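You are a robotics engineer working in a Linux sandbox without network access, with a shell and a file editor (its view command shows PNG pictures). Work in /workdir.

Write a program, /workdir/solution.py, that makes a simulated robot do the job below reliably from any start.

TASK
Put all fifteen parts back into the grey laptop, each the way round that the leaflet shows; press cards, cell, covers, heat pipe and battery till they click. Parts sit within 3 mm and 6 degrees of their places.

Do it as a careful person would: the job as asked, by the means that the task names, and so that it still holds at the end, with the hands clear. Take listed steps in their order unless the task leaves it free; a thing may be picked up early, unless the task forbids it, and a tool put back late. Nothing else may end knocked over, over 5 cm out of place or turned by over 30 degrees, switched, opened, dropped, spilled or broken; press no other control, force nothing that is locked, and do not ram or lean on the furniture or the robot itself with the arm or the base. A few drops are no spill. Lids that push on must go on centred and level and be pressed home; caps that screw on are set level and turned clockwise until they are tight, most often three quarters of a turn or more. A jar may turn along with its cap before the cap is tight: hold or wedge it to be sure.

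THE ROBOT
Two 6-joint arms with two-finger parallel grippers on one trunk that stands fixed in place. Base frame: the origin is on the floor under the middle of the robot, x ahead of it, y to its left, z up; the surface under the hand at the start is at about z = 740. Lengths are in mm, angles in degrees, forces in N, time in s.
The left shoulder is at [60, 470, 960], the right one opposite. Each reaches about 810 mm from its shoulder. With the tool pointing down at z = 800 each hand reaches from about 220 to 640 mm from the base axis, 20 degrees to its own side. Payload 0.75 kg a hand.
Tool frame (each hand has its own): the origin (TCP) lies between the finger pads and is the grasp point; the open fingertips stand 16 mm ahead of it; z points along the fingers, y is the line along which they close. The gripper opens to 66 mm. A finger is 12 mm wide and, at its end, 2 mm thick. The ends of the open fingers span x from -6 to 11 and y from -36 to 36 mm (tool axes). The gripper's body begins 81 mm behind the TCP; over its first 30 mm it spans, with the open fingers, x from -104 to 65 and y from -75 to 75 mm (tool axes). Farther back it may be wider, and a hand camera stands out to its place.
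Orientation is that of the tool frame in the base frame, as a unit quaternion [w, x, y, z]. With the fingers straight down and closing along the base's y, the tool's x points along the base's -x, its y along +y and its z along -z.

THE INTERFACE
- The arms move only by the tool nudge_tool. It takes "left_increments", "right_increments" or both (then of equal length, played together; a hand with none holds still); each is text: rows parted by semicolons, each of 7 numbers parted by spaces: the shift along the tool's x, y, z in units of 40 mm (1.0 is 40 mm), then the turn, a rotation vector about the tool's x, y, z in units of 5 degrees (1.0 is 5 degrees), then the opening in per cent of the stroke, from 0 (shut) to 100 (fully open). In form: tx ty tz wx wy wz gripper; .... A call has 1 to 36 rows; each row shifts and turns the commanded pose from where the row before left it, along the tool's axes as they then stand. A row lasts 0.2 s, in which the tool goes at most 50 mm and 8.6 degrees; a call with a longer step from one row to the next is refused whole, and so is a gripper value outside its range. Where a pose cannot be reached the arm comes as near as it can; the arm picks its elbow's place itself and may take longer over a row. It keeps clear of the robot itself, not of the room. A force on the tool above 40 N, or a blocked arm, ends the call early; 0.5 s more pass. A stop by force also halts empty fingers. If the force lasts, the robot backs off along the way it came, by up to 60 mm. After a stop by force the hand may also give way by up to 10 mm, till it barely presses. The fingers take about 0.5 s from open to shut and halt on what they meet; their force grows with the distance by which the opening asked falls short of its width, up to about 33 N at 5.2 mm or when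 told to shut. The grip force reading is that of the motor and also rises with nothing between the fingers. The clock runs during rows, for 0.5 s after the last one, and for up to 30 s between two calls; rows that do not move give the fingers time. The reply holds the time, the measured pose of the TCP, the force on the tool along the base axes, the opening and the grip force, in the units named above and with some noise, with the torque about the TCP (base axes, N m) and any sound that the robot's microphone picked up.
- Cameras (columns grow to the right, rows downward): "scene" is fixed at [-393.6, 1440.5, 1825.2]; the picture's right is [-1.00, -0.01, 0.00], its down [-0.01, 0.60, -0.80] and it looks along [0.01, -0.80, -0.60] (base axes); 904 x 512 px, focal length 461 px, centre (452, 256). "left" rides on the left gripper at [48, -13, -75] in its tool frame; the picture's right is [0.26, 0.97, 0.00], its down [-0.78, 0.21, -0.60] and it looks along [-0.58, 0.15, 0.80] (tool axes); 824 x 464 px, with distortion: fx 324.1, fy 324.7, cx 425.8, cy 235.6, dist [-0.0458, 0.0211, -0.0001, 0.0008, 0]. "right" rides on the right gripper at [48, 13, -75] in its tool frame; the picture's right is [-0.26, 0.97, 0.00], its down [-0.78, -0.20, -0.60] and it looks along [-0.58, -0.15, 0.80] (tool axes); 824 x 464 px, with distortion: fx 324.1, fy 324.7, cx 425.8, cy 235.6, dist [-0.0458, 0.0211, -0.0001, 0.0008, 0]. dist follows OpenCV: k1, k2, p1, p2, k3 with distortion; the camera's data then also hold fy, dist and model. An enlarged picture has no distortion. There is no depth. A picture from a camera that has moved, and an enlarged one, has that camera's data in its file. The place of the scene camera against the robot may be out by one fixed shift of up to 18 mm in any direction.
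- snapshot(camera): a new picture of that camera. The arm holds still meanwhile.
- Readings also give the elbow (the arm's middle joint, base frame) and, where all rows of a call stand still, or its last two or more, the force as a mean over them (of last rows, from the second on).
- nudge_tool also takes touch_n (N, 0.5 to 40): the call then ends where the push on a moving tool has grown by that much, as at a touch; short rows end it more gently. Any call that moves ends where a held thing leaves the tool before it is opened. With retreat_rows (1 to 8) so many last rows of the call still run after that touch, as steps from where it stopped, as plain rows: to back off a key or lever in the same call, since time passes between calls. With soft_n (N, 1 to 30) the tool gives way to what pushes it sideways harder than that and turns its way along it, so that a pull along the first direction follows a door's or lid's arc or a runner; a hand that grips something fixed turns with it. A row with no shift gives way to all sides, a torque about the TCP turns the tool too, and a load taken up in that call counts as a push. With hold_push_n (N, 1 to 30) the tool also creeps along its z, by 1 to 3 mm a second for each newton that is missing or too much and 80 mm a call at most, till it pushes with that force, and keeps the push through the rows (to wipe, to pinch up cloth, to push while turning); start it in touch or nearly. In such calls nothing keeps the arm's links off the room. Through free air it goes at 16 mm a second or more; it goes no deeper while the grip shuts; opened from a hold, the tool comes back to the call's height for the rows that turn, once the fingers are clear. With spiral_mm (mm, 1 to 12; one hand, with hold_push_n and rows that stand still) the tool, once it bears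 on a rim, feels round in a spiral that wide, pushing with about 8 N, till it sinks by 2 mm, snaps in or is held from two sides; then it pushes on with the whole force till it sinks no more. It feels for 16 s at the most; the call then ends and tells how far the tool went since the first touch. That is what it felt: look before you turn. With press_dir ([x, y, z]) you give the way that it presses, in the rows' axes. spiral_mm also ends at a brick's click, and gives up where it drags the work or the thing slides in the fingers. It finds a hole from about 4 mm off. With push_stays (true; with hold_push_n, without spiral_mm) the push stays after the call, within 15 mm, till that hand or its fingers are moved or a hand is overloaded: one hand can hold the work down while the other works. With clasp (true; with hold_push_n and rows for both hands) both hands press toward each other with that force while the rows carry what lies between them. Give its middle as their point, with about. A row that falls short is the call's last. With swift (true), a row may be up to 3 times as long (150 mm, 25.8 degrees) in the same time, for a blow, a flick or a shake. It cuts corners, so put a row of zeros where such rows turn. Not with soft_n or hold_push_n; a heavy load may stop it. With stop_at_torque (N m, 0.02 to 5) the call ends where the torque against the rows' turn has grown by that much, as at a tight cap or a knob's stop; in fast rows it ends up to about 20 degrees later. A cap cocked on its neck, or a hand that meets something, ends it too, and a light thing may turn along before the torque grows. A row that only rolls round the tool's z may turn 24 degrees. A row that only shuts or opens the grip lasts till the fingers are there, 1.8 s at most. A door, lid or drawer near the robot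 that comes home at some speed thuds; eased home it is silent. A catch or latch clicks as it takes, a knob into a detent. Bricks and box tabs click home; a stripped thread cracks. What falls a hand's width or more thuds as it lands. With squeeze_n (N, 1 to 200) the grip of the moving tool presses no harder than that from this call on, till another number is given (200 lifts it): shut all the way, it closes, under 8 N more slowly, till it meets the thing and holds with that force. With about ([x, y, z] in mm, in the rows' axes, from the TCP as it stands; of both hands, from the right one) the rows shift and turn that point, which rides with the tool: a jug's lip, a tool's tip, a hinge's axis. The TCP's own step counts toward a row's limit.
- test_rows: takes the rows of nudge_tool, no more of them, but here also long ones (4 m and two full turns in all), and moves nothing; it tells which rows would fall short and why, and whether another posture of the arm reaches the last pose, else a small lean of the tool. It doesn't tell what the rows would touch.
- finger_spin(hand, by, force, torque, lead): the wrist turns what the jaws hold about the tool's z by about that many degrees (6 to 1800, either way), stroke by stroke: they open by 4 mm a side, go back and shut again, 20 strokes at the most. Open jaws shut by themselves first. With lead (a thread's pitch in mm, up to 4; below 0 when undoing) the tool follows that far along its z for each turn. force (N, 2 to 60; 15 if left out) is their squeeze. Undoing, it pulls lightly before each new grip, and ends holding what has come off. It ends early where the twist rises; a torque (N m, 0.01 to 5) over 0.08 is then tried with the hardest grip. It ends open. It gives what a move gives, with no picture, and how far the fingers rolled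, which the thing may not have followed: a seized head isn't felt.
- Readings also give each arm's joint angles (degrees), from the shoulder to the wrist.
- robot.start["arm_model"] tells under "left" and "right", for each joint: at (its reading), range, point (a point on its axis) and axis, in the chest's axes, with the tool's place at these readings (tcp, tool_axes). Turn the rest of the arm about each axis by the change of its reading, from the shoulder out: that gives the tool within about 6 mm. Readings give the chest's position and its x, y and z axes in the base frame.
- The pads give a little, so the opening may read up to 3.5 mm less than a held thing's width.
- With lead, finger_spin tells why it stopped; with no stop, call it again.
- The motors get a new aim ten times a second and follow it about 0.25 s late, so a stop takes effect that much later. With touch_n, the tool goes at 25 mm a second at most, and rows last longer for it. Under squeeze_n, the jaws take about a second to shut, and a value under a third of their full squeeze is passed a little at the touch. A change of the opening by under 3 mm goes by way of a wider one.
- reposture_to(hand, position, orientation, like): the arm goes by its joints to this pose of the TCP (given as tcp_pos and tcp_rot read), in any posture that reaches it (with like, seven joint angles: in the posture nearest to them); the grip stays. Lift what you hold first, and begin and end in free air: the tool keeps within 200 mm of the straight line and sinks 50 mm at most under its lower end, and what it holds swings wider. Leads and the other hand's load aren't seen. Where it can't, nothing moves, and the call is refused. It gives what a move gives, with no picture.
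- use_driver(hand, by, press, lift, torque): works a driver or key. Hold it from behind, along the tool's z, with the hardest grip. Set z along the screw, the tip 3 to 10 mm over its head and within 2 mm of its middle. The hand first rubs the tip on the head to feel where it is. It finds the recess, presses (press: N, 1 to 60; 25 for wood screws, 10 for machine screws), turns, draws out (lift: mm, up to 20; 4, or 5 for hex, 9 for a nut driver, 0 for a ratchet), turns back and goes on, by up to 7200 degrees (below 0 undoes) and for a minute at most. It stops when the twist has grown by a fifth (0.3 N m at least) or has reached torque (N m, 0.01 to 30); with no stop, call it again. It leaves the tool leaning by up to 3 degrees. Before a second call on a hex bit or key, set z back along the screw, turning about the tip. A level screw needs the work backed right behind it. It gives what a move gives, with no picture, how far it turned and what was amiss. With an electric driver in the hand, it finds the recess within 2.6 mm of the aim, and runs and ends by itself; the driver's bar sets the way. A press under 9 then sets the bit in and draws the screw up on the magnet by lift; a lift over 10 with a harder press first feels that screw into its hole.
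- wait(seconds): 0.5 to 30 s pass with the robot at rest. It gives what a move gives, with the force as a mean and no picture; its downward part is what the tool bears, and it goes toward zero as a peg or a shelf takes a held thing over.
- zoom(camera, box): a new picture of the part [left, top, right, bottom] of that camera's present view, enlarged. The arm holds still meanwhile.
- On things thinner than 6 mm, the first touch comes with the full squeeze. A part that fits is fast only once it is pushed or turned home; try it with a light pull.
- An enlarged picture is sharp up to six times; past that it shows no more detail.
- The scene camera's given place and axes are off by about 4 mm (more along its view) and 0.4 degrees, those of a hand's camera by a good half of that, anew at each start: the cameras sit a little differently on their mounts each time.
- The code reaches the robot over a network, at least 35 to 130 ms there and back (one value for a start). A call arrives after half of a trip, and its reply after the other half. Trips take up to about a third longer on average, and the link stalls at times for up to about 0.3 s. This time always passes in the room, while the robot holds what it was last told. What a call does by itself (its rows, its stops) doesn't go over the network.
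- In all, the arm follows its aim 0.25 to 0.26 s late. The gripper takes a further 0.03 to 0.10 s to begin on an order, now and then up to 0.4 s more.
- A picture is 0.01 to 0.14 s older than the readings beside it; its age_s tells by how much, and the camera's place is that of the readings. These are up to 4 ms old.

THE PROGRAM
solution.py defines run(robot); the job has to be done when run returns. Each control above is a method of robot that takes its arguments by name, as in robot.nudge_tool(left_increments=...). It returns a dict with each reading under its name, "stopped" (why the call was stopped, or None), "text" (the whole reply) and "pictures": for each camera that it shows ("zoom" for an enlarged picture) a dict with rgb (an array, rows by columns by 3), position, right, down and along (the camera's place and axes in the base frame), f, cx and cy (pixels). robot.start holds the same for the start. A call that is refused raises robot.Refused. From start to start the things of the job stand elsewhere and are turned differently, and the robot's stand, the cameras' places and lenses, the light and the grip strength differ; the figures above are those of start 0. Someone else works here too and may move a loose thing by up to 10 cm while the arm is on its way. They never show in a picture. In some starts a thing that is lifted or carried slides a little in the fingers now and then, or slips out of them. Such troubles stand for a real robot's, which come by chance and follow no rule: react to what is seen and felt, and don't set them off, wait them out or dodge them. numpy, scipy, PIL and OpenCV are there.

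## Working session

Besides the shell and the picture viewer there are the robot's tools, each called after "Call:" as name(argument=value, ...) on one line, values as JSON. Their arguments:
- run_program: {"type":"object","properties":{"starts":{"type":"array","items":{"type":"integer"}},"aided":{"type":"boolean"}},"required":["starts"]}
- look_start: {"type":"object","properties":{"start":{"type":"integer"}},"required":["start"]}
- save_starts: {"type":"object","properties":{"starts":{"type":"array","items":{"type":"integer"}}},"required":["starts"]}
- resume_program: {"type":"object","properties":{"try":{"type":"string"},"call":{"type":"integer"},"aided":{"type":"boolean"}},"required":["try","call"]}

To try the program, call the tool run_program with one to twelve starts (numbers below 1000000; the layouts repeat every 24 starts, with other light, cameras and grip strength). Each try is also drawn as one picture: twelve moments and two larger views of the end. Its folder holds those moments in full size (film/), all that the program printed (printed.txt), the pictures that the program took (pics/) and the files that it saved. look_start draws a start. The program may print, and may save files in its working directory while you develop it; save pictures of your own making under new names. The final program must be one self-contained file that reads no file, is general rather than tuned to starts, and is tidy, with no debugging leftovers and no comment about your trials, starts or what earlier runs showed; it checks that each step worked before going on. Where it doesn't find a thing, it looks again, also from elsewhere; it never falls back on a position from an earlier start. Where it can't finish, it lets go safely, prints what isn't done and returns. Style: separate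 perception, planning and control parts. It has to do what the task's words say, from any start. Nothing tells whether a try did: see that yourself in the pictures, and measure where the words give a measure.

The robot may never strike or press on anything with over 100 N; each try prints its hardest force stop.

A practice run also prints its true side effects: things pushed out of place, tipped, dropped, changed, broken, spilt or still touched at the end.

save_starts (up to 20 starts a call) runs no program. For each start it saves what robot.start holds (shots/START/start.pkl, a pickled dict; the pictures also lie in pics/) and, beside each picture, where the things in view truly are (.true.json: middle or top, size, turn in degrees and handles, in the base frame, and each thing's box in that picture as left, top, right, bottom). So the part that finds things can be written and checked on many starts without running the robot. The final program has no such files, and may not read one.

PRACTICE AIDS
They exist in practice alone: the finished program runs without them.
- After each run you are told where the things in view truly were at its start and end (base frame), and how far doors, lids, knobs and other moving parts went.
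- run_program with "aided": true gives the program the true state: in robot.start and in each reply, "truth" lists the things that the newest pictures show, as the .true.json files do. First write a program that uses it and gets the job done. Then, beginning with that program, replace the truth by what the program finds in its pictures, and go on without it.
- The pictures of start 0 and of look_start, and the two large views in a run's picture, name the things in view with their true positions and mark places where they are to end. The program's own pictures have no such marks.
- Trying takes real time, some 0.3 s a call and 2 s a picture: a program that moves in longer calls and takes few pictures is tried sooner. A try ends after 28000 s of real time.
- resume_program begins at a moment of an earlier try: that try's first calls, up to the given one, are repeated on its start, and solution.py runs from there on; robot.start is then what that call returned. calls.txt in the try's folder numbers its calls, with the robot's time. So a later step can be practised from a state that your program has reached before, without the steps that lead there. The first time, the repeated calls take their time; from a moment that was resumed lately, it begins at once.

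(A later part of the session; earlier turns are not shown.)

View /tmp/b.png

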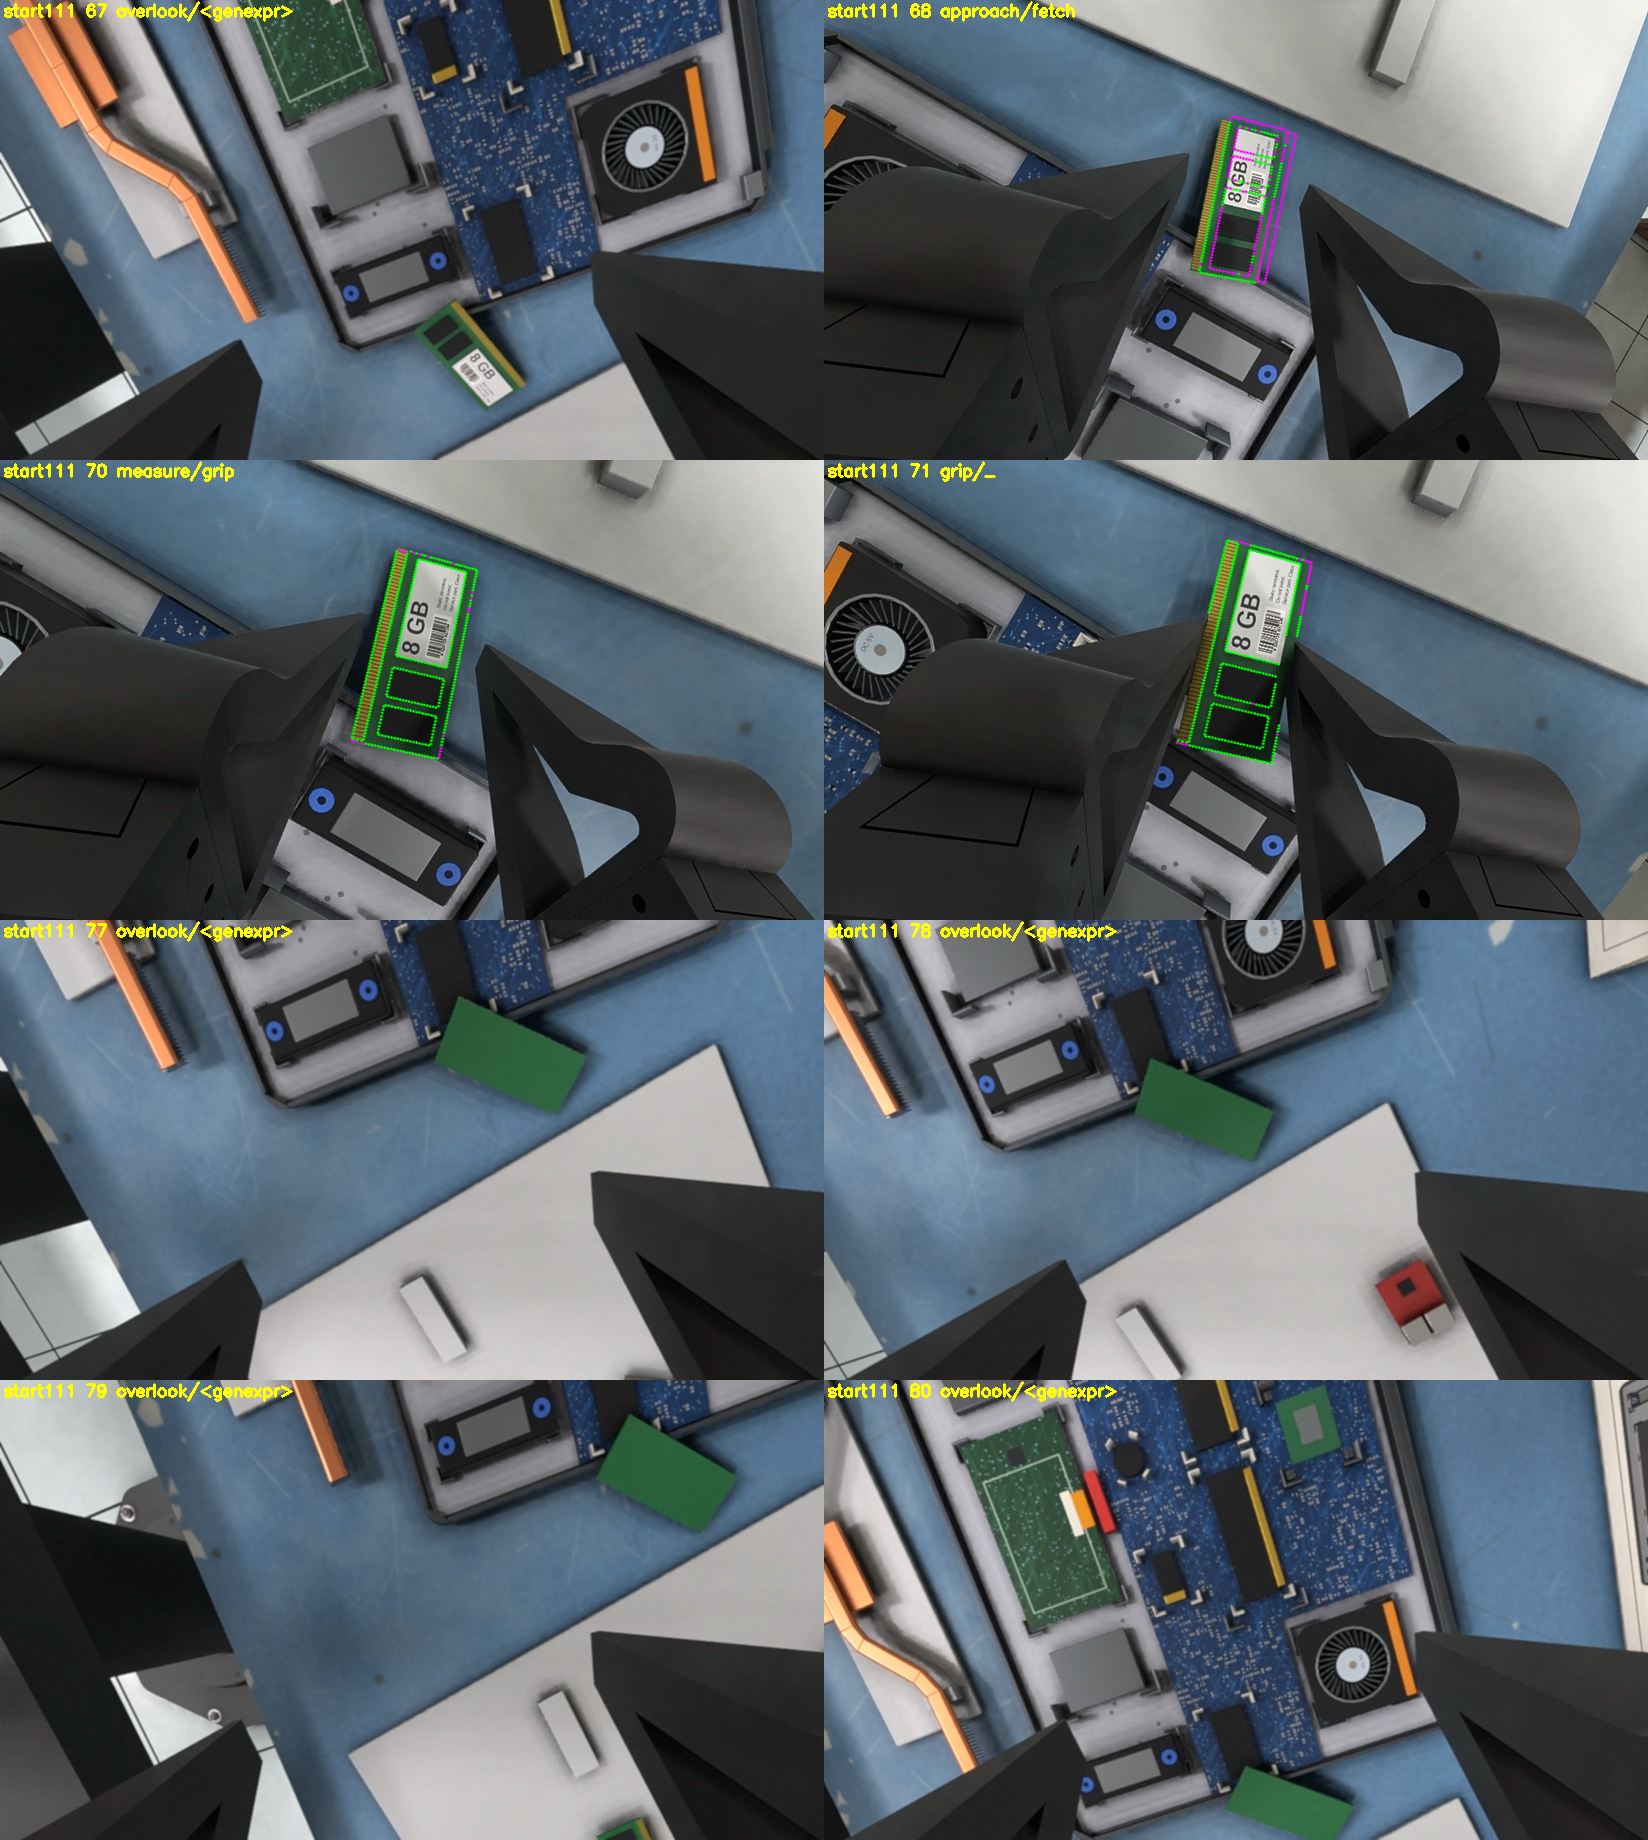

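```bash
cd /workdir; ls runs | sed 's/_start.*//' | sort | uniq -c | tr '\n' ' '; echo; for r in 018 019 020 021 024 025; do for d in runs/${r}_start*; do [ -f $d/notes.txt ] && awk -v d=${d#runs/} '/!! .*left the tool/{split($0,a,"!! "); s=a[2]; sub(/: the held.*/,"",s); print d, $1, s, "| after:", prev2; want=1} want&&/discover/{x=$0; sub(/.*discover/,"",x); print "      ->", substr(x,1,70); want=0} {if($3!="heard" && $3!="!!") prev2=$3" "$4}' $d/notes.txt; done; done
```

```text
      1 003       1 004       1 005       1 006       1 007       1 008       4 009       2 010       1 011       1 012       4 013      12 014       1 015       3 016      12 017      12 018      12 019      12 020      12 021       1 022       1 023      12 024      12 025 
018_start50 454.9 wireless card: stopped in row 4 (left hand) | after: landed [0.79
      ->  [92] 1 [('wireless card', 454, 11, -105)] missing []
018_start61 99.3 drawing the laptop nearer: stopped in row 5 (left hand) | after: HAUL left
      ->  [91] 1 [('memory module', 451, 76, -90)] missing []
019_start57 538.9 shield: stopped in row 16 (right hand) | after: held gap
      ->  [114] 1 [('shield', 479, -331, 29)] missing []
019_start64 679.2 looking round: stopped in row 12 (right hand) | after: laptop 134
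      ->  [137] 1 [] missing ['heat pipe']
019_start64 927.1 battery: stopped in row 4 (right hand) | after: creep 0
      ->  [178] 2 [] missing ['heat pipe', 'battery']
019_start65 702.2 battery: stopped in row 35 (left hand) | after: held gap
      ->  [147] 1 [('battery', 419, -31, -129)] missing []
020_start73 207.1 fan: stopped in row 10 (left hand) | after: held gap
      ->  [44] 1 [('fan', 601, 137, -84)] missing []
020_start73 492.8 shield: stopped in row 1 (right hand) | after: held gap
      ->  [115] 1 [('shield', 309, -366, -104)] missing []
020_start74 736.1 heat pipe: stopped in row 10 (right hand) | after: held gap
      ->  [144] 1 [] missing ['heat pipe']
020_start76 738.8 shield: stopped in row 7 (left hand) | after: held gap
      ->  [155] 2 [('shield', 557, 60, -93)] missing ['port board']
020_start86 644.5 shield: stopped in row 4 (right hand) | after: creep 1
      ->  [123] 1 [('shield', 370, -282, -72)] missing []
020_start86 775.7 heat pipe: stopped in row 2 (right hand) | after: held gap
      ->  [148] 1 [('heat pipe', 346, -27, -95)] missing []
021_start80 165.5 touchpad: stopped in row 4 (left hand) | after: creep 0
      ->  [34] 1 [('touchpad', 444, 407, -88)] missing []
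021_start80 259.1 fan: stopped in row 27 (right hand) | after: held gap
      ->  [56] 1 [('fan', 541, -191, -152)] missing []
021_start90 207.8 fan: stopped in row 8 (left hand) | after: held gap
      ->  [43] 1 [('fan', 513, 198, -89)] missing []
024_start103 105.0 speaker: stopped in row 6 (left hand) | after: held gap
      ->  [19] 1 [('speaker', 617, 537, -79)] missing []
024_start142 309.4 fan: stopped in row 6 (left hand) | after: held gap
      ->  [68] 2 [('fan', 430, 196, -90)] missing ['battery']
024_start142 786.9 heat pipe: stopped in row 12 (right hand) | after: held gap
      ->  [163] 2 [('heat pipe', 484, 2, -89)] missing ['battery']
024_start98 508.2 wireless card: stopped in row 4 (left hand) | after: landed [-0.16
      ->  [95] 1 [('wireless card', 451, 12, -105)] missing []
025_start108 728.1 battery: stopped in row 30 (left hand) | after: held gap
      ->  [157] 1 [('battery', 450, 205, -145)] missing []
025_start108 754.1 battery: stopped in row 1 (left hand) | after: held gap
      ->  [162] 1 [('battery', 458, 186, -151)] missing []
025_start110 858.2 heat pipe: stopped in row 2 (right hand) | after: off [
      ->  [156] 1 [('heat pipe', 611, -33, -97)] missing []
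025_start111 312.7 memory module: stopped in row 11 (right hand) | after: held gap
      ->  [67] 1 [('memory module', 449, -110, -71)] missing []
025_start111 388.9 memory module: stopped in row 4 (left hand) | after: held gap
      ->  [77] 1 [] missing ['memory module']
025_start113 202.8 fan: stopped in row 8 (left hand) | after: held gap
      ->  [43] 1 [('fan', 455, 450, -147)] missing []
025_start116 228.3 fan: stopped in row 2 (left hand) | after: off [0.73
      ->  [45] 1 [('fan', 508, 154, -90)] missing []
025_start116 493.7 shield: stopped in row 7 (right hand) | after: held gap
      ->  [108] 1 [('shield', 281, -340, -95)] missing []
```

```bash
cd /workdir; cat dev/hook.py; cat dev/mk.sh; cat src/50_plan.py
```

```text
# ---- development only
import pickle, time, traceback, base64, zlib, sys, builtins
np.set_printoptions(suppress=True, precision=2, linewidth=200)
LOG, SEEN, MOVES, NOW, CALLS, STATES, TAG, JOB = [], [], [], [0.0], [0], [], [''], []
NOTES, REPLY = open('notes.txt', 'w'), [None]
def note(*a): builtins.print(f'{NOW[0]:6.1f} #{CALLS[0]}', *a, flush=True, file=NOTES)
def print(*a): note('!!', *a); builtins.print(f'{NOW[0]:.0f}', str(a[0])[:110])
def wrapped(owner, name):
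    def deco(f):
        old = owner[name] if isinstance(owner, dict) else getattr(owner, name)
        new = lambda *a, **k: f(old, *a, **k)
        owner.__setitem__(name, new) if isinstance(owner, dict) else setattr(owner, name, new)
    return deco
G = globals()
@wrapped(Arm, 'look')
def _(old, self, *a):
    v = old(self, *a); v.number = len(LOG); s = JOB[0].scene
    LOG.append(dict(side=self.side, jpg=cv2.imencode('.jpg', v.image.astype('u1'), [1, 96])[1], lens=v.lens, joints=v.joints, gap=v.gap, offsets=self.offsets.copy(), mount=self.mount.copy(), given=None, t=NOW[0], tag=TAG[0], by=sys._getframe(2).f_code.co_name + '/' + sys._getframe(3).f_code.co_name, call=CALLS[0],
                    seated=s and {BAYS.index(b): T for b, T in s.seated.items()}, loose=s and [(p.model.name, p.pose) for p in s.loose], laptop=s and s.laptop))
    return v
@wrapped(Arm, 'send')
def _(old, self, aims, rest=0):
    before = self.aim.copy(), self.read.copy()
    try: old(self, aims, rest)
    finally:
        r = REPLY[0] or self.link.robot.start
        MOVES.append(dict(side=self.side, before=before, aim=self.aim.copy(), read=self.read.copy(), n=len(aims), t=r['time_s'], sag=self.sag.copy(), force=r[self.side + '_ft_force'], torque=r[self.side + '_ft_torque'], gap=self.gap, opening=self.opening, call=CALLS[0], by=sys._getframe(2).f_code.co_name))
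@wrapped(Link, 'call')
def _(old, self, control, **k):
    CALLS[0] += 1; r = old(self, control, **k); NOW[0] = r.get('time_s', NOW[0])
    if control != 'zoom': REPLY[0] = r
    if r.get('heard') or r.get('stopped'): note('    heard', r.get('heard'), 'stopped', r.get('stopped'), control)
    return r
def seen(kind, view, model, guess, s):
    SEEN.append((view.number, model.name, s.pose, guess, s.support))
    note('    ' + kind, view.number, f'{s.support:.2f} {s.length:.0f}', s.pose[:3, 3] - guess[:3, 3], rotvec(inv(guess) @ s.pose), 'at', s.pose[:3, 3].round(1), f'tilt {tilt_of(s.pose):.1f}'); return s
@wrapped(G, 'sight')
def _(old, view, model, guess, doubt): return seen('sight', view, model, guess, old(view, model, guess, doubt))
@wrapped(G, 'sight_held')
def _(old, view, model, held): return seen('inhand', view, model, view.tool @ held, old(view, model, held))
LAST = [None]
@wrapped(G, 'fit')
def _(old, *a): LAST[0] = old(*a); return LAST[0]
@wrapped(Scene, 'track_laptop')
def _(old, self, view, *a):
    b = self.laptop
    try: old(self, view, *a)
    finally:
        s = LAST[0]; SEEN.append((view.number, 'laptop', s.pose, b, s.support))
        note('    laptop', view.number, f'{s.support:.2f} {s.length:.0f}', s.pose[:3, 3] - b[:3, 3], rotvec(inv(self.level) @ s.pose), f'z {s.pose[2, 3]:.1f}')
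@wrapped(Scene, 'discover')
def _(old, self, views, models, **k):
    before = list(self.loose); r = old(self, views, models, **k)
    if models and views: note(k or '', '  discover', [v.number for v in views], len(models), [(p.model.name, *p.pose[:2, 3].round().astype(int).tolist(), round(yaw_of(p.pose))) for p in self.loose if p not in before], 'missing', [m.name for m in self.wanted()]); return r
@wrapped(G, 'calibrate_joints')
def _(old, arms, *a):
    r = old(arms, *a); note('calibrated', r[0][:3, 3], r[1], [arm.offsets for arm in arms]); return r
@wrapped(Arm, 'creep')
def _(old, self, goal, point, *a):
    c, e = CALLS[0], pose_error(self.tool, goal, point); r = old(self, goal, point, *a)
    note('    creep', CALLS[0] - c, e.round(1), '->', pose_error(self.tool, goal, point).round(1), f'{r:.1f}'); return r
@wrapped(Errand, 'best_pick')
def _(old, self, tried):
    p = old(self, tried)
    if p.side: note('PICK', self.model.name, self.part.pose[:3, 3].round(), p.side, f'cost {p.cost:.1f} pitch {np.degrees(np.arcsin(p.grasp.part_tool()[2, 0])):.0f} spin {p.spin} width {p.grasp.hold.width} at', apply(p.grasp.part_tool(), TIP).round(0))
    return p
@wrapped(Job, 'grip')
def _(old, self, arm, model, lying, pick):
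    r = old(self, arm, model, lying, pick); note(f'  held gap {arm.gap}', 'tip in part', apply(inv(r), FINGERTIP).round(1).tolist(), 'turn', rotvec(r @ pick.grasp.part_tool()).round(1)); return r
LAND = [None, None]
@wrapped(Job, 'land')
def _(old, self, errand, arm, put, held):
    standing = put.standing; note('  land at', standing[:3, 3], round(tilt_of(standing)), f'standoff {errand.standoff(standing @ inv(held), arm.gap + 1):.1f}'); LAND[:] = standing, held
    try: old(self, errand, arm, put, held)
    finally: LAND[0] = None
    e = inv(self.scene.laptop @ standing) @ arm.tool @ LAND[1]; note('  landed', e[:3, 3], rotvec(e), 'latched' * self.link.latched)
@wrapped(Job, 'check_hold')
def _(old, self, arm, model, held):
    r = LAND[1] = old(self, arm, model, held)
    if LAND[0] is not None: e = inv(self.scene.laptop @ LAND[0]) @ arm.tool @ r; note('    off', e[:3, 3], rotvec(e))
    return r
@wrapped(Arm, 'lean')
def _(old, self, force, point, *a):
    old(self, force, point, *a); note('    lean', force, apply(inv(JOB[0].scene.laptop) @ self.tool, point), REPLY[0][self.side + '_ft_force'])
@wrapped(Job, 'inspect')
def _(old, self, view, part):
    lying = inv(self.scene.level) @ part.pose; r = old(self, view, part); note('  LIES', part.model.name, (inv(lying) @ r)[:3, 3], rotvec(inv(lying) @ r), 'latched' * self.link.latched); return r
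@wrapped(G, 'find_leaflet')
def _(old, views, laptop):
    r = old(views, laptop); note('leaflet', (inv(laptop) @ r)[:2, 3]); return r
@wrapped(Arm, 'stroke')
def _(old, self, move, force, point):
    b = self.tool; old(self, move, force, point); note('  STROKE', self.side, move, 'went', pose_error(b, self.tool, point), REPLY[0][self.side + '_ft_force'])
@wrapped(Arm, 'haul')
def _(old, self, goal, point):
    b, c = self.tool, CALLS[0]
    try: old(self, goal, point)
    finally: note('  HAUL', self.side, CALLS[0] - c, pose_error(b, goal, point), 'went', pose_error(b, self.tool, point), 'gap', self.gap)
@wrapped(Job, 'refind_laptop')
def _(old, self, *a):
    b = self.scene.laptop; r = old(self, *a); note('  refound laptop', r, self.scene.laptop[:3, 3] - b[:3, 3], f'{yaw_of(inv(b) @ self.scene.laptop):.1f}'); return r
@wrapped(Job, 'draw_laptop_nearer')
def _(old, self): STATES.append(state(self)); note('== haul state', len(STATES) - 1); old(self)
@wrapped(Job, 'refit')
def _(old, self, bay):
    if bay in self.scene.seated: return
    STATES.append(state(self)); TAG[0] = BAYS.index(bay); note('== bay', TAG[0], bay.model.name, 'state', len(STATES) - 1); old(self, bay)
    note('== done' if bay in self.scene.seated else '== FAILED', TAG[0])
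@wrapped(Job, '__init__')
def _(old, self, robot): JOB[:] = [self]; old(self, robot)
def dump(**extra): pickle.dump(dict(views=LOG, seen=SEEN, moves=MOVES, states=STATES, **extra), open('log.pkl', 'wb'))
def state(job):
    s = job.scene
    return dict(calls=CALLS[0], bay=len(STATES), arms={k: {n: v for n, v in a.__dict__.items() if n != 'link'} for k, a in job.arms.items()},
                busy=job.busy and job.busy.side, laptop=s.laptop, leaflet=s.leaflet, first_place=s.first_place, loose=[(p.model.name, p.pose) for p in s.loose], seated={BAYS.index(b): T for b, T in s.seated.items()})
def restore(robot, st):
    job = Job.__new__(Job); job.arms = {}; job.link = Link(robot); CALLS[0] = st['calls']; models = {b.model.name: b.model for b in BAYS}; JOB[:] = [job]
    for k, d in st['arms'].items():
        a = job.arms[k] = Arm.__new__(Arm); a.link = job.link; a.__dict__.update(d)
    job.begun = {BAYS[k] for k in st['seated']}; job.busy = job.arms.get(st['busy']); s = job.scene = Scene(st['laptop']); s.leaflet = st['leaflet'] if 'leaflet' in st else pose(st['surroundings'][2][[4, 5]].mean(0) + [6, 0, 0], s.level[:3, :3]); s.first_place = st.get('first_place', s.level)
    s.loose = [Part(models[n], T) for n, T in st['loose']]; s.seated = {BAYS[k]: T for k, T in st['seated'].items()}
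    return job
_run = run
def run(robot):
    t = time.process_time()
    try: _run(robot)
    except Exception: traceback.print_exc(file=sys.stdout)
    note('cpu', round(time.process_time() - t), 'views', len(LOG)); dump()
#!/bin/bash
cd /workdir; cat src/*.py > solution.py; if [ -n "$1" ]; then cat dev/hook.py "$@" >> solution.py; fi; python -c "import ast;ast.parse(open('solution.py').read())" && wc -l solution.py

# ---------------------------------------------------------------- planning: postures and paths

PLATFORM_FRONT, PLATFORM_TOP, BASE_RADIUS = 174.0, 855.0, 100.0    # the robot's own body, with the room it keeps
# Points on the gripper's body, the block opposite its camera, the camera and the wrist, in the tool's frame.
GRIPPER = np.array([[x, y, z] for xs, ys, zs in (
    ((-35, -2, 30), np.linspace(-75, 75, 11), (-81, -111)), ((-104, -85, -60), (-24, -8, 8, 24), (-81, -125)),
    ((50, 70), np.linspace(-38, 38, 6), (-72, -125)), ((-45, 45), (-45, 45), (-200,)))
    for x in xs for y in ys for z in zs], float)
FINGER_SKIN = np.array([[x, y, 15.2 - back] for back in (0, 2, 5, 10, 20, 35) for y in (0, 1.5 + 0.38 * back)
                        for x in np.linspace(-0.9 - 0.32 * back, 9.1 + 0.21 * back, 5)])
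FINGERTIP = FINGER_BLADE[[2, 0]]    # the two corners of a tip, the second on the camera's side
CARRYING_ROOM = 16.0
OVERSHOOT = 12.0    # how much higher a long move is aimed, since it may end too low
FOLD = np.array([0, -0.5, 1, 0, -0.5, 0])    # the change of the joints that draws the hand in


def leeway(q):
    """How far each joint is from its nearer limit."""
    return np.minimum(q - LOWEST_JOINTS, HIGHEST_JOINTS - q)


def strain(side, tools):
    """What poses of the tool cost the arm; infinite where it cannot take them or those just above them."""
    room = np.minimum(leeway(inverse(side, tools)), leeway(inverse(side, shift(z=25) @ tools)))
    costs = ((1 - room / 12).clip(0) + 3 * (1 - room / 2).clip(0)).sum(-1)
    return np.where(room.min(-1) < 0, math.inf, costs)


def body_room(points):
    """How far a set of points stays from the robot's own body."""
    platform = np.maximum(points[..., 0] - PLATFORM_FRONT, points[..., 2] - PLATFORM_TOP)
    return np.minimum(platform, stretch(points) - BASE_RADIUS).min(-1)


def pose_error(tool, goal, point):
    """The shift of a point of the tool and the turn, in the base's axes, that take the tool to the goal."""
    return np.r_[apply(goal, point) - apply(tool, point), rotvec(goal @ inv(tool))]


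def jacobian(side, q, point):
    tool = forward(side, q)
    return np.array([pose_error(tool, forward(side, q + 0.01 * axis), point) for axis in np.eye(6)]).T / 0.01


def nearest_posture(side, tool, near, point):
    """The posture for a pose of the tool; at the arm's limits the tool leans so that the point still gets there."""
    q = inverse(side, tool)
    if leeway(q).min() >= 0 and abs(q[5] - near[5]) < 120:
        return q
    return least_squares(lambda q: pose_error(forward(side, q), tool, point) * [1, 1, 1, 0.2, 0.2, 0.6],
                         np.clip(near, LOWEST_JOINTS, HIGHEST_JOINTS), bounds=(LOWEST_JOINTS, HIGHEST_JOINTS)).x


def bearing(side, point):
    """The direction from an arm's shoulder to a point."""
    return math.degrees(math.atan2(point[1] - SHOULDER[side][1], point[0] - SHOULDER[side][0]))


def stretch(points):
    """How far points are from the nearer shoulder, seen from above."""
    return np.min([np.linalg.norm((points - shoulder)[..., :2], axis=-1) for shoulder in SHOULDER.values()], axis=0)


def viewpoint(side, mount, target, distance, heading):
    """A posture that shows target in the part of the picture above the fingers, from as steeply as it can."""
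    upright = facing(heading, 16.0) @ shift(*-apply(mount, distance * np.array([0, -0.33, 0.94])))
    outward = bearing(side, target)
    for lean in (0, -10, 10, -20, 20, -30, -40):
        tool = shift(*target) @ turn(z=outward) @ turn(y=lean) @ turn(z=-outward) @ upright
        q = inverse(side, tool)
        if leeway(q).min() >= 0 and stretch(apply(tool, GRIPPER)).min() > BASE_RADIUS + 10:
            return q
    return None


def spaced(side, start, end, step):
    """Joint angles from start (left out) to end, so close that the tool goes step mm at most between them."""
    for count in itertools.count(1):
        path = np.linspace(start, end, count + 1)
        tools = [forward(side, q) for q in path]
        moves = (inv(a) @ b for a, b in zip(tools, tools[1:]))
        if all(norm(move[:3, 3]) <= step and norm(rotvec(move)) <= step * 0.18 for move in moves):
            return list(path[1:])


def raised(side, q, height):
    """The posture with the hand so much higher, by the shoulder alone."""
    reach = norm(forward(side, q)[:2, 3] - SHOULDER[side][:2])
    return q - np.eye(6)[1] * np.degrees(height / reach)


class Relief:
    """The heights of everything that the hands could meet, on a millimetre grid."""
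    CORNER, CELLS = np.array([0, -850]), np.array([1100, 1700])

    def __init__(self, scene, without=None):
        self.heights = np.full(self.CELLS[::-1], TABLE - 10, np.float32)
        self.firm = np.zeros(self.CELLS[::-1], np.uint8)    # where a part could be laid on top
        posts = LAPTOP_RIM + [post for bay in BAYS for post in bay.guides]
        shapes = [(apply(scene.level, prism.corners()), 1) for prism in scene.laptop_prisms()]
        shapes += [(apply(scene.level, post.corners()), 0) for post in posts]
        shapes += [(apply(part.pose, prism.corners()), 0) for part in scene.loose if part is not without
                   for prism in part.model.prisms]
        shapes += [(corners, 0) for corners in scene.surroundings()]
        for corners, firm in sorted(shapes, key=lambda shape: shape[0][:, 2].max()):
            paint(self.heights, corners[:, :2] - self.CORNER, float(corners[:, 2].max()))
            paint(self.firm, corners[:, :2] - self.CORNER, firm)
        self.near = cv2.dilate(self.heights, np.ones((3, 3)))
        self.around = np.maximum(cv2.dilate(self.heights, np.ones((17, 17))), PEDESTAL)
        self.around[:, :int(PLATFORM_FRONT - self.CORNER[0])] = PLATFORM_TOP
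        for x, y, z in SHOULDER.values():
            paint(self.around, disc(x, y, BASE_RADIUS, 0, 0, GREY).outline - self.CORNER, z + 100)

    def under(self, grid, points):
        cells = np.clip(np.round(points[..., :2]).astype(int) - self.CORNER, 0, self.CELLS - 1)
        return grid[cells[..., 1], cells[..., 0]]

    def room(self, heights, points):
        return (points[..., 2] - self.under(heights, points)).min(-1)

    def finger_room(self, tools, opening):
        return self.room(self.near, apply_each(tools, np.vstack(finger_pieces(opening, [FINGER_SKIN]))))

    def crowding(self, tools, opening, width=None):
        """What it costs to have the hand at poses and to shut it there to a width; infinite if it hits something."""
        gripper = apply_each(tools, GRIPPER)
        fingers, body = self.finger_room(tools, opening), self.room(self.around, gripper)
        costs = (0.8 - fingers).clip(0) + 6 * (-1 - fingers).clip(0) + (9 - body).clip(0) / 3
        costs += (16 - body_room(gripper)).clip(0) / 4
        if width:
            shutting = np.minimum(self.finger_room(tools, width + 1), self.finger_room(tools, (width + opening) / 2))
            costs += 8 * (np.minimum(fingers, 0.5) - shutting - 0.5).clip(0)
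        return np.where((fingers < -2.5) | (body < 3), math.inf, costs)

    def reach_costs(self, side, tools, opening, width=None):
        """Strain and crowding together, for many poses of the tool."""
        costs = strain(side, tools)
        costs[costs < math.inf] += self.crowding(tools[costs < math.inf], opening, width)
        return costs


def route(side, start, end, relief, load, step):
    """A low path between two postures that keeps the hand and its load (points in the tool's frame) clear."""
    points, plain = np.vstack([GRIPPER, load]), np.array([start] + spaced(side, start, end, step))
    arch = np.sin(np.linspace(0, np.pi, len(plain))).clip(0) ** 0.6
    options = []
    for fold in (0, 12, 25, 45, -15):
        path = np.clip(plain + fold * arch[:, None] * FOLD, LOWEST_JOINTS, HIGHEST_JOINTS)
        lifts = np.zeros(len(path))
        for k, q in enumerate(path):
            while lifts[k] < 400 and relief.room(
                    relief.around, apply(forward(side, raised(side, q, lifts[k])), points)) < CARRYING_ROOM:
                lifts[k] += 4 + lifts[k] / 10
        lifts = np.max([np.r_[lifts[1:], 0], lifts, np.r_[0, lifts[:-1]]], axis=0)
        lifts = np.minimum(np.maximum.accumulate(lifts), np.maximum.accumulate(lifts[::-1])[::-1])
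        options.append((lifts.max() + abs(fold), [raised(side, q, lift) for q, lift in zip(path, lifts)]))
        if lifts.max() < 25:
            break
    return [raised(side, q, OVERSHOOT) for q in min(options, key=lambda option: option[0])[1] + [end]]
```

```bash
cd /workdir; for d in runs/019_start* runs/020_start* runs/021_start* runs/024_start* runs/025_start*; do s=${d##*start}; awk -v d=${d#runs/} -v l=$((s%24)) '/== bay 13/{f=1} f&&/PICK/{o=o" | "$0; sub(/ *[0-9.]+ #[0-9]+ PICK heat pipe \[[^]]*\]/,"",o); sub(/ spin 0/,"",o); sub(/ at \[[^]]*\]/,"",o)} f&&/land at/{o=o" tip"$(NF-2)} f&&/ off \[/{n++} f&&/landed/{x=$0; sub(/.*landed/,"",x); o=o" n="n x; n=0} f&&/lean [1-9]/{o=o" P"$4} f&&/STROKE/{o=o" S"} f&&/!!/{o=o" !!"} f&&/== (done|FAILED) 13/{print d, "L"l, o, $4; exit}' $d/notes.txt | tr -s ' ' | cut -c1-210; done | sort -k2,2V | grep -v "width 36 tip0 n=[12] .*done$"
```

```text
021_start72 L0 | left cost 0.8 pitch 21 width 36 tip0 n=3 [-0.1 -0.73 0.31] [ 0.87 -0.24 0.16] P6 done
024_start96 L0 | right cost 5.5 pitch 35 width 10 tip0 n=2 [-0.3 0.1 1.58] [-0.39 -0.7 -0.22] P6 done
020_start73 L1 | right cost 6.9 pitch 35 width 10 tip5 n=2 [-0.5 -0.66 0.83] [-4.22 -0.35 -0.42] P6 done
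024_start97 L1 | right cost 7.7 pitch 27 width 10 tip10 n=3 [ 1.1 -1.16 2.17] [-6.04 0.05 -0.27] P6 done
020_start74 L2 | right cost 5.8 pitch 32 width 10 !! | right cost 6.5 pitch 38 width 10 | right cost 6.4 pitch 27 width 36 | right cost 6.7 pitch 32 width 36 | right cost 6.5 pitch 38 width 10 | right cost 6.4 
024_start98 L2 | right cost 6.3 pitch 35 width 10 tip5 n=2 [-0.04 -0.32 0.57] [-3.79 -1.52 -0.63] done
020_start75 L3 | right cost 8.1 pitch 27 width 10 tip10 n=3 [ 0.58 -0.52 -0.73] [-7.51 -0.05 0.11] P6 done
024_start99 L3 | right cost 8.1 pitch 27 width 10 tip10 n=3 [-0.15 -0.72 2.19] [-5.04 0.15 0.7 ] P6 done
020_start76 L4 | left cost 15.0 pitch 27 width 10 tip25 n=2 [ 0.46 -0.03 1.01] [-0.84 0.7 -0.13] P6 done
024_start100 L4 | left cost 15.1 pitch 27 width 10 tip25 n=3 [0.36 1.07 3.49] [-0.12 -0.06 -0.2 ] P6 done
020_start77 L5 | right cost 8.3 pitch 35 width 10 tip10 n=2 [ 0.98 -0.25 2.23] [-0.88 -0.24 0.02] P6 done
024_start101 L5 | right cost 8.6 pitch 35 width 10 tip10 n=2 [-0.22 0.37 0.28] [-2.87 -0.27 -0.65] P6 done
021_start80 L8 | right cost 5.5 pitch 35 width 10 tip5 n=2 [ 0.19 -0.67 1.04] [-3.83 -0.42 -0.31] done
024_start104 L8 | right cost 5.9 pitch 35 width 10 tip5 n=2 [-0.14 0. 1.45] [-3.58 -1.34 0.43] P6 done
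019_start57 L9 | right cost 5.5 pitch 32 width 10 tip5 n=3 [ 0.24 -0.28 -0.06] [-4.14 -0.9 -0.53] P6 done
021_start81 L9 | right cost 5.7 pitch 35 width 10 tip5 n=2 [ 0.05 -0.41 0.05] [-4.31 -0.88 -0. ] done
024_start105 L9 | right cost 5.7 pitch 35 width 10 tip5 n=2 [ 0.3 -0.42 0.03] [-4.21 -1.32 0.17] P6 done
019_start58 L10 | left cost 5.9 pitch 32 width 10 tip5 n=3 [-0.08 -0.26 1.44] [-2.74 0.15 0.95] P6 done
020_start82 L10 | left cost 5.9 pitch 32 width 10 tip5 n=2 [0.46 0.69 0.85] [-3.75 0.92 -0.25] P6 done
025_start106 L10 | left cost 5.9 pitch 32 width 10 tip5 n=2 [-0.02 -0.38 -0.82] [-4.41 0.81 -0.03] P6 done
019_start59 L11 | right cost 3.1 pitch 32 width 10 tip0 n=2 [-0.1 -0.1 1.5] [-0.05 -0.78 -0.05] P6 done
020_start83 L11 | left cost 2.9 pitch 27 width 36 | right cost 3.4 pitch 35 width 10 tip0 n=3 [ 0.37 -0.36 1.87] [ 0.07 -0.46 -0.28] P6 done
025_start107 L11 | right cost 4.1 pitch 35 width 10 tip0 n=2 [-0.04 -0.17 1.3 ] [-0.11 -1.77 0.48] P6 done
020_start86 L14 | right cost 10.1 pitch 27 width 10 !! | right cost 10.8 pitch 32 width 10 tip15 n=3 [0.33 0.23 1.33] [ 0.88 -1.09 0.29] done
025_start110 L14 | right cost 8.3 pitch 35 width 10 tip10 !! S S S S FAILED
019_start64 L16 | right cost 3.3 pitch 32 width 10 !! !! !! !! !! FAILED
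020_start88 L16 | right cost 3.4 pitch 35 width 10 tip0 n=2 [-0.12 -0.29 1.54] [ 0.05 -0.77 -0.38] done
025_start112 L16 | right cost 7.0 pitch 35 width 10 tip0 n=2 [-0.21 0.22 1.01] [-1.01 -0.54 -0.12] P6 done
021_start89 L17 | right cost 2.2 pitch 35 width 36 tip0 n=3 [-0.8 -0.26 3.66] [1.57 2.74 0.11] P6 done
019_start67 L19 | left cost 4.1 pitch 38 width 10 tip0 n=2 [-0.09 0.48 0.91] [-0.03 0.55 -0.47] P6 done
021_start91 L19 | left cost 5.6 pitch 38 width 10 tip0 n=2 [0.39 0.42 1.88] [ 0.33 -0.02 -0.05] done
025_start115 L19 | left cost 4.3 pitch 38 width 10 tip0 n=3 [ 0.19 -0.24 1.19] [-0.32 0.72 -0.04] done
021_start94 L22 | right cost 1.7 pitch 27 width 36 tip0 n=3 [ 0.99 -0.25 1.64] [-0.64 1.24 -0.36] done
024_start142 L22 | right cost 4.7 pitch 27 width 36 !! | right cost 2.2 pitch 27 width 10 tip0 n=2 [ 0.17 -0.22 1.4 ] [-1.08 -1.72 0.01] P6 done
020_start95 L23 | left cost 6.5 pitch 35 width 10 tip5 n=2 [-0.06 0.48 2.54] [-2.41 0.44 0.45] P6 done
```

```bash
cd /workdir; cp -r src src_025; cat src/00_head.py | sed -n 1,200p | grep -n "def \|^[A-Z]" ; cat src/30_vision.py
```

```text
3:Layout: geometry, models, perception, planning, control, the job.
4:Lengths are in mm and angles in degrees. A pose is a 4x4 matrix; a_b maps frame b into frame a.
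26:def pose(position=(0, 0, 0), rotation=None):
34:def shift(x=0.0, y=0.0, z=0.0):
38:def turn(x=0.0, y=0.0, z=0.0):
43:def inv(a):
47:def apply(a, points):
51:def apply_each(poses, points):
56:def rotvec(a):
60:def yaw_of(a):
64:def tilt_of(a):
68:def levelled(a):
72:def wrap(angle, period=360.0):
76:def norm(vector):

# ---------------------------------------------------------------- perception: pictures and edges

FAINT = 7.0         # the step in brightness from which an edge counts
BLEACHED = 238.0    # the brightness from which a picture shows little more than white
# Where a fit starts from, as shares of its reach.
SCATTERED = np.vstack([np.zeros(6), 2 * qmc.Halton(6, seed=0).random(47) - 1]) * [1, 1, 0.5, 0.4, 0.4, 0.6]


def camera_pose(picture):
    axes = np.array([picture['right'], picture['down'], picture['along']]).T
    return pose(picture['position'], Rotation.from_matrix(axes).as_matrix())


def lens_matrix(picture):
    f = picture['f']
    return np.array([[f, 0, picture['cx'] - 0.5], [0, picture.get('fy', f), picture['cy'] - 0.5], [0, 0, 1]])


def project(lens, camera_thing, points):
    rays = apply(camera_thing, points) @ lens.T
    return rays[..., :2] / np.maximum(rays[..., 2:], 2.0)


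def sample(image, pixels, mode=cv2.INTER_LINEAR, beyond=0):
    return cv2.remap(image, np.ascontiguousarray(pixels, np.float32), None, mode, borderValue=beyond)


def paint(image, pixels, value):
    cv2.fillConvexPoly(image, cv2.convexHull((np.clip(pixels, -8000, 8000) * 16).astype(np.int32)), value, shift=4)


class View:
    """An undistorted picture from a hand's camera, with the state of the arm that took it."""

    def __init__(self, picture, arm, joints, gap):
        self.image, self.lens = np.asarray(picture['rgb'], np.float32), lens_matrix(picture)
        self.arm, self.joints, self.gap = arm, joints, gap
        self.locate()

    def locate(self):
        """Work out the camera's pose and what the fingers hide from the arm's present calibration."""
        self.tool = forward(self.arm.side, self.joints + self.arm.offsets)
        self.camera = self.tool @ self.arm.mount
        hidden = np.zeros(self.image.shape[:2], np.uint8)
        for piece in finger_pieces(self.gap):
            paint(hidden, project(self.lens, inv(self.arm.mount), piece), 1)
        self.hidden = cv2.dilate(hidden, np.ones((7, 7)))

    def pixels(self, world_thing, points):
        return project(self.lens, inv(self.camera) @ world_thing, points)

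    def labels(self, prisms, world_thing, covers=()):
        """Per pixel, the number of the prism seen there: -1 for none, -2 where something is in the way."""
        labels = np.full(self.hidden.shape, -1, np.int16)
        for k in np.argsort([prism.high for prism in prisms], kind='stable'):
            paint(labels, self.pixels(world_thing, prisms[k].corners()), int(k))
        for model, world_cover in covers:
            for prism in model.prisms:
                paint(labels, self.pixels(world_cover, prism.corners()), -2)
        labels[self.hidden > 0] = -2
        return labels


@dataclass
class Edges:
    """Points on the edges that a thing should show in a picture."""
    points: np.ndarray
    pixels: np.ndarray
    normals: np.ndarray
    contrasts: np.ndarray   # expected colour step from outside to inside; zero where it is unknown
    insides: np.ndarray     # the colour that the picture shows inside
    lines: np.ndarray       # whether it is a thin line rather than a step
    lengths: np.ndarray


def expected_edges(view, prisms, world_thing, covers=()):
    labels = view.labels(prisms, world_thing, covers)
    eye = (inv(world_thing) @ view.camera)[:3, 3]
    spacing = 3 * abs(eye[2]) / view.lens[0, 0]
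    colours = np.array([prism.colour for prism in prisms], float)
    rows = []
    for k, prism in enumerate(prisms):
        if prism.border is None:
            continue
        sides = np.roll(prism.outline, -1, 0) - prism.outline
        lengths = np.linalg.norm(sides, axis=1)
        counts = np.maximum(1, lengths // spacing).astype(int)
        side = np.repeat(np.arange(len(sides)), counts)
        share = (np.arange(len(side)) - (np.cumsum(counts) - counts)[side] + 0.5) / counts[side]
        start, along = prism.outline[side], sides[side] / lengths[side, None]
        flank = ((eye[:2] - start) * along[:, ::-1] * [1, -1]).sum(1) > 0
        height = np.where(flank & (colours[k].mean() < 135), prism.low, prism.high)
        rows.append(np.c_[start + share[:, None] * sides[side], height, along, np.zeros(len(side)),
                          np.full(len(side), k), (lengths / counts)[side], flank & (height > prism.low + 0.5)])
    rows = np.vstack(rows)
    points, owner, rim = rows[:, :3], rows[:, 6].astype(int), rows[:, 8] > 0
    pixels = view.pixels(world_thing, points)
    along = view.pixels(world_thing, points + 0.1 * rows[:, 3:6]) - pixels
    normals = along[:, ::-1] * [-1, 1] / np.linalg.norm(along, axis=1, keepdims=True).clip(1e-9)
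    across = pixels[:, None] + np.array([-1.5, 2, 5])[:, None] * normals[:, None]
    inner, outer, far = sample(labels, across, cv2.INTER_NEAREST, -2).T
    lines = np.array([prism.border == 'line' for prism in prisms])[owner]
    beside = np.where((rim & (outer == owner))[:, None], 0.6 * colours[owner], colours[outer.clip(0)])
    contrasts = np.where(lines[:, None], 100, np.where((outer >= 0)[:, None], colours[owner] - beside, 0))
    bleached = (sample(view.image, across[:, :2]).mean(2).min(1) > BLEACHED) & (np.abs(contrasts).max(1) < 60)
    distinct = (outer == -1) | ((np.abs(contrasts).max(1) > 12) & ~bleached)
    shown = (inner == owner) & (outer != -2) & (far != -2) & distinct
    for k in np.unique(owner[shown & (outer == -1)]):
        seen = view.image[::3, ::3][labels[::3, ::3] == k]
        if len(seen) and likeness(seen := np.median(seen, axis=0), colours[k]) > 0.005:
            colours[k] = seen
    return Edges(*(values[shown] for values in (points, pixels, normals, contrasts, colours[owner], lines, rows[:, 7])))


def likeness(colours, others):
    """From 1 for equal colours down to 0; a change of hue counts for more than light and shade."""
    ratios = np.log((colours + 25) / (others + 25))
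    shade = ratios.mean(-1, keepdims=True)
    return 1 / (1 + (shade[..., 0] / 0.5) ** 2 + ((ratios - shade) ** 2).sum(-1) / 0.14 ** 2) ** 2


def measure_edges(image, edges, reach):
    """The likeliest places of each edge within reach: how many pixels farther out, and how likely (0 to 1)."""
    steps = np.arange(-math.ceil(reach) - 3, math.ceil(reach) + 3.1, 0.5)
    line = edges.pixels[:, None] + steps[None, :, None] * edges.normals[:, None]
    aside = (edges.normals[:, ::-1] * [1, -1])[:, None]
    profile = sum(sample(image, line + s * aside) for s in (-1.5, -0.5, 0.5, 1.5)) / 4
    deep, inner, centre, outer, beyond = (profile[:, 5 + k:len(steps) - 5 + k] for k in (-5, -2, 0, 2, 5))
    slopes = np.where(edges.lines[:, None, None], centre - np.maximum(deep, beyond), inner - outer)
    sizes = np.linalg.norm(edges.contrasts, axis=1, keepdims=True)
    strength = np.where(sizes > 0, np.einsum('nsc,nc->ns', slopes, edges.contrasts / sizes.clip(1e-6)),
                        np.linalg.norm(slopes, axis=2))
    before, middle, after = strength[:, :-2], strength[:, 1:-1], strength[:, 2:]
    peaks = (middle * ((middle >= before) & (middle > after))).clip(0)
    peaks *= np.where(sizes > 0, 1, likeness(deep[:, 1:-1], edges.insides[:, None]))
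    row, best = np.arange(len(peaks))[:, None], np.argsort(-peaks)[:, :4]
    a, b, c, peaks = before[row, best], middle[row, best], after[row, best], peaks[row, best]
    offsets = steps[best + 6] + 0.25 * np.clip((a - c) / np.minimum(a - 2 * b + c, -1e-6), -1, 1)
    return offsets, np.clip(peaks / FAINT - 0.5, 0, 1) * np.sqrt(peaks / peaks[:, :1].clip(1e-6))


def align(image, lens, camera_thing, edges, reach, camera_guess, spread, starts=1):
    """The pose that best puts the edges on those in the image, held to the guess by its spread (mm, degrees).

    Also returns the share of the edges that the image bears out.
    """
    rays = apply(camera_thing, edges.points)
    slant = (edges.normals * (lens[:2, 2] - edges.pixels)).sum(1)
    pull = np.c_[edges.normals * lens[0, 0], slant] / rays[:, 2:] @ camera_thing[:3, :3]
    slopes = np.c_[pull, np.radians(np.cross(edges.points, pull))]
    scale = lens[0, 0] / rays[:, 2]
    offsets, weights = measure_edges(image, edges, max(3.0, reach * np.median(scale)))
    back = inv(camera_thing) @ camera_guess
    home = np.r_[back[:3, 3], rotvec(back)]
    steps = SCATTERED[:starts] * np.minimum(2.5 * spread, 0.85 * reach / np.abs(slopes / scale[:, None]).max(0))
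    for width in np.r_[np.geomspace(max(reach / 4, 0.4), 0.4, 5), 0.4]:
        tolerance = np.maximum(width * scale, 1.0)
        misses = offsets - (steps @ slopes.T)[..., None]
        shares = weights / (1 + np.square(np.square(misses / tolerance[:, None])))
        choice = shares.argmax(2)[..., None]
        share, target = (np.take_along_axis(values, choice, 2)[..., 0] for values in (shares, offsets[None]))
        weighted = slopes.T * (share * edges.lengths / 8 / (tolerance / 2.5) ** 2)[:, None]
        steps = np.linalg.solve(weighted @ slopes + np.diag(spread ** -2),
                                weighted @ target[..., None] + (home / spread ** 2)[:, None])[..., 0]
    supports = share @ edges.lengths / edges.lengths.sum()
    best = np.argmax(supports - 0.004 * (((steps - home) / spread) ** 2).sum(1))
    return camera_thing @ shift(*steps[best, :3]) @ turn(*steps[best, 3:]), supports[best]


@dataclass
class Sighting:
    pose: np.ndarray
    support: float = 0.0    # the share of the expected edges that the picture shows
    length: float = 0.0     # the length of the expected edges


def fit(view, prisms, guess, spread, reach, covers=()):
    """Refine a thing's pose by its edges, which lie within reach (mm) of where the guess puts them."""
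    camera_thing = camera_guess = inv(view.camera) @ guess
    for within, starts in ((reach, len(SCATTERED)), (max(reach / 2, 1.5), 12), (1.5, 1)):
        edges = expected_edges(view, prisms, view.camera @ camera_thing, covers)
        if len(edges.points) < 12:
            return Sighting(guess)
        camera_thing, support = align(view.image, view.lens, camera_thing, edges, within, camera_guess,
                                      np.array(spread, float), starts)
    return Sighting(view.camera @ camera_thing, support, edges.lengths.sum())


def colour_error(view, prisms, world_thing):
    """How far the colours seen on a thing are from its model's (0 is a match); only deep shade counts against it."""
    labels = view.labels(prisms, world_thing)
    gains, squares, weights = np.geomspace(0.4, 1.6, 37), [], []
    for colour in {prism.colour for prism in prisms if np.ptp(prism.outline, axis=0).max() > 3}:
        seen = view.image[np.isin(labels, [k for k, prism in enumerate(prisms) if prism.colour == colour])]
        if len(seen) > 5:
            expected = np.minimum(np.outer(gains, np.add(colour, 25)), 250 + 25)
            squares.append((np.log((np.median(seen, axis=0) + 25) / expected) ** 2).mean(1))
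            weights.append(len(seen) ** 0.5)
    if not weights:
        return 1.0
    return float(np.min(np.average(squares, axis=0, weights=weights) ** 0.5 + 0.2 * np.log(0.7 / gains).clip(0)))


# ---------------------------------------------------------------- perception: search

def edge_directions(image, blur, floor):
    """Per pixel, the edge's direction at twice its angle, as a complex number no longer than 1."""
    logs = np.log(image + 25)
    slopes = cv2.Sobel(logs, cv2.CV_32F, 1, 0, scale=1 / 8) + 1j * cv2.Sobel(logs, cv2.CV_32F, 0, 1, scale=1 / 8)
    doubled = (slopes ** 2).sum(2)
    sums = cv2.GaussianBlur(np.dstack([doubled.real, doubled.imag, (np.abs(slopes) ** 2).sum(2)]), (0, 0), blur)
    return (sums[..., 0] + 1j * sums[..., 1]) / (sums[..., 2] + floor ** 2)


@functools.cache
def outline_of(model):
    """Points on a model's edges as seen from above, with their doubled directions, both as complex numbers."""
    cell = max(0.4, model.radius / 150)
    half = int(model.radius * 1.1 / cell) + 5
    image = np.full((2 * half + 1, 2 * half + 1, 3), 0 if model.prisms[0].colour[0] > 100 else 255, np.float32)
    for prism in sorted(model.prisms, key=lambda prism: prism.high):
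        if np.ptp(prism.outline, axis=0).max() > 3:
            paint(image, prism.outline / cell + half, prism.colour)
    directions = edge_directions(image, 0.7, 0.03)
    rows, columns = np.nonzero(np.abs(directions) > 0.7)
    return ((columns - half) + 1j * (rows - half)) * cell, directions[rows, columns] / len(rows)


def candidates(view, model, plane, extent, swing, count):
    """Likely poses of a model that lies on a plane, within extent of its origin and swing of its turn."""
    cell = float(np.clip(max(model.radius / 30, max(extent) / 250), 0.9, 3.0))
    halves = [int((size + model.radius) / cell) + 3 for size in extent]
    fine = 2 if cell < 2 else 3
    xs, ys = [(np.arange(2 * half * fine) - (fine - 1) / 2) * cell / fine - half * cell for half in halves]
    top = max(prism.high for prism in model.prisms) - 1
    pixels = view.pixels(plane, np.dstack([*np.meshgrid(xs, ys), np.full((len(ys), len(xs)), top)]))
    shown = cv2.erode(sample(1 - view.hidden, pixels, cv2.INTER_NEAREST), np.ones((2 * fine + 1, 2 * fine + 1)))
    field = (edge_directions(sample(view.image, pixels), 0.8 * fine, 0.035 / fine) * shown)[::fine, ::fine]
    shape = [scipy.fft.next_fast_len(n) for n in field.shape]
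    spectrum = scipy.fft.fft2(field.astype(np.complex64), shape)
    points, directions = outline_of(model)
    step, margin = np.degrees(2.2 * cell / model.radius), int(model.radius / cell)
    swing = min(swing, model.period / 2)
    peaks = []
    for angle in np.linspace(-swing, swing, 1 + 2 * math.ceil(swing / step)):
        spin = np.exp(1j * np.radians(angle))
        template, turned = np.zeros(shape, np.complex64), points * spin / cell
        np.add.at(template, tuple(np.round([turned.imag, turned.real]).astype(int)), directions * spin ** 2)
        scores = scipy.fft.ifft2(spectrum * scipy.fft.fft2(template).conj()).real
        scores = scores[margin:field.shape[0] - margin, margin:field.shape[1] - margin]
        for _ in range(3):
            row, column = np.unravel_index(scores.argmax(), scores.shape)
            peaks.append((scores[row, column], xs[(column + margin) * fine], ys[(row + margin) * fine], angle))
            scores[max(row - 8, 0):row + 9, max(column - 8, 0):column + 9] = -1
    chosen = []
    for score, x, y, angle in sorted(peaks, reverse=True):
        known = any(math.hypot(x - a, y - b) < 6 * cell and abs(wrap(angle - c, model.period or 1)) < 20
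                    for a, b, c in chosen)
        if len(chosen) < count and score > 0.1 and not known:
            chosen.append((x, y, angle))
    return [plane @ shift(x, y) @ turn(z=angle) for x, y, angle in chosen]
```

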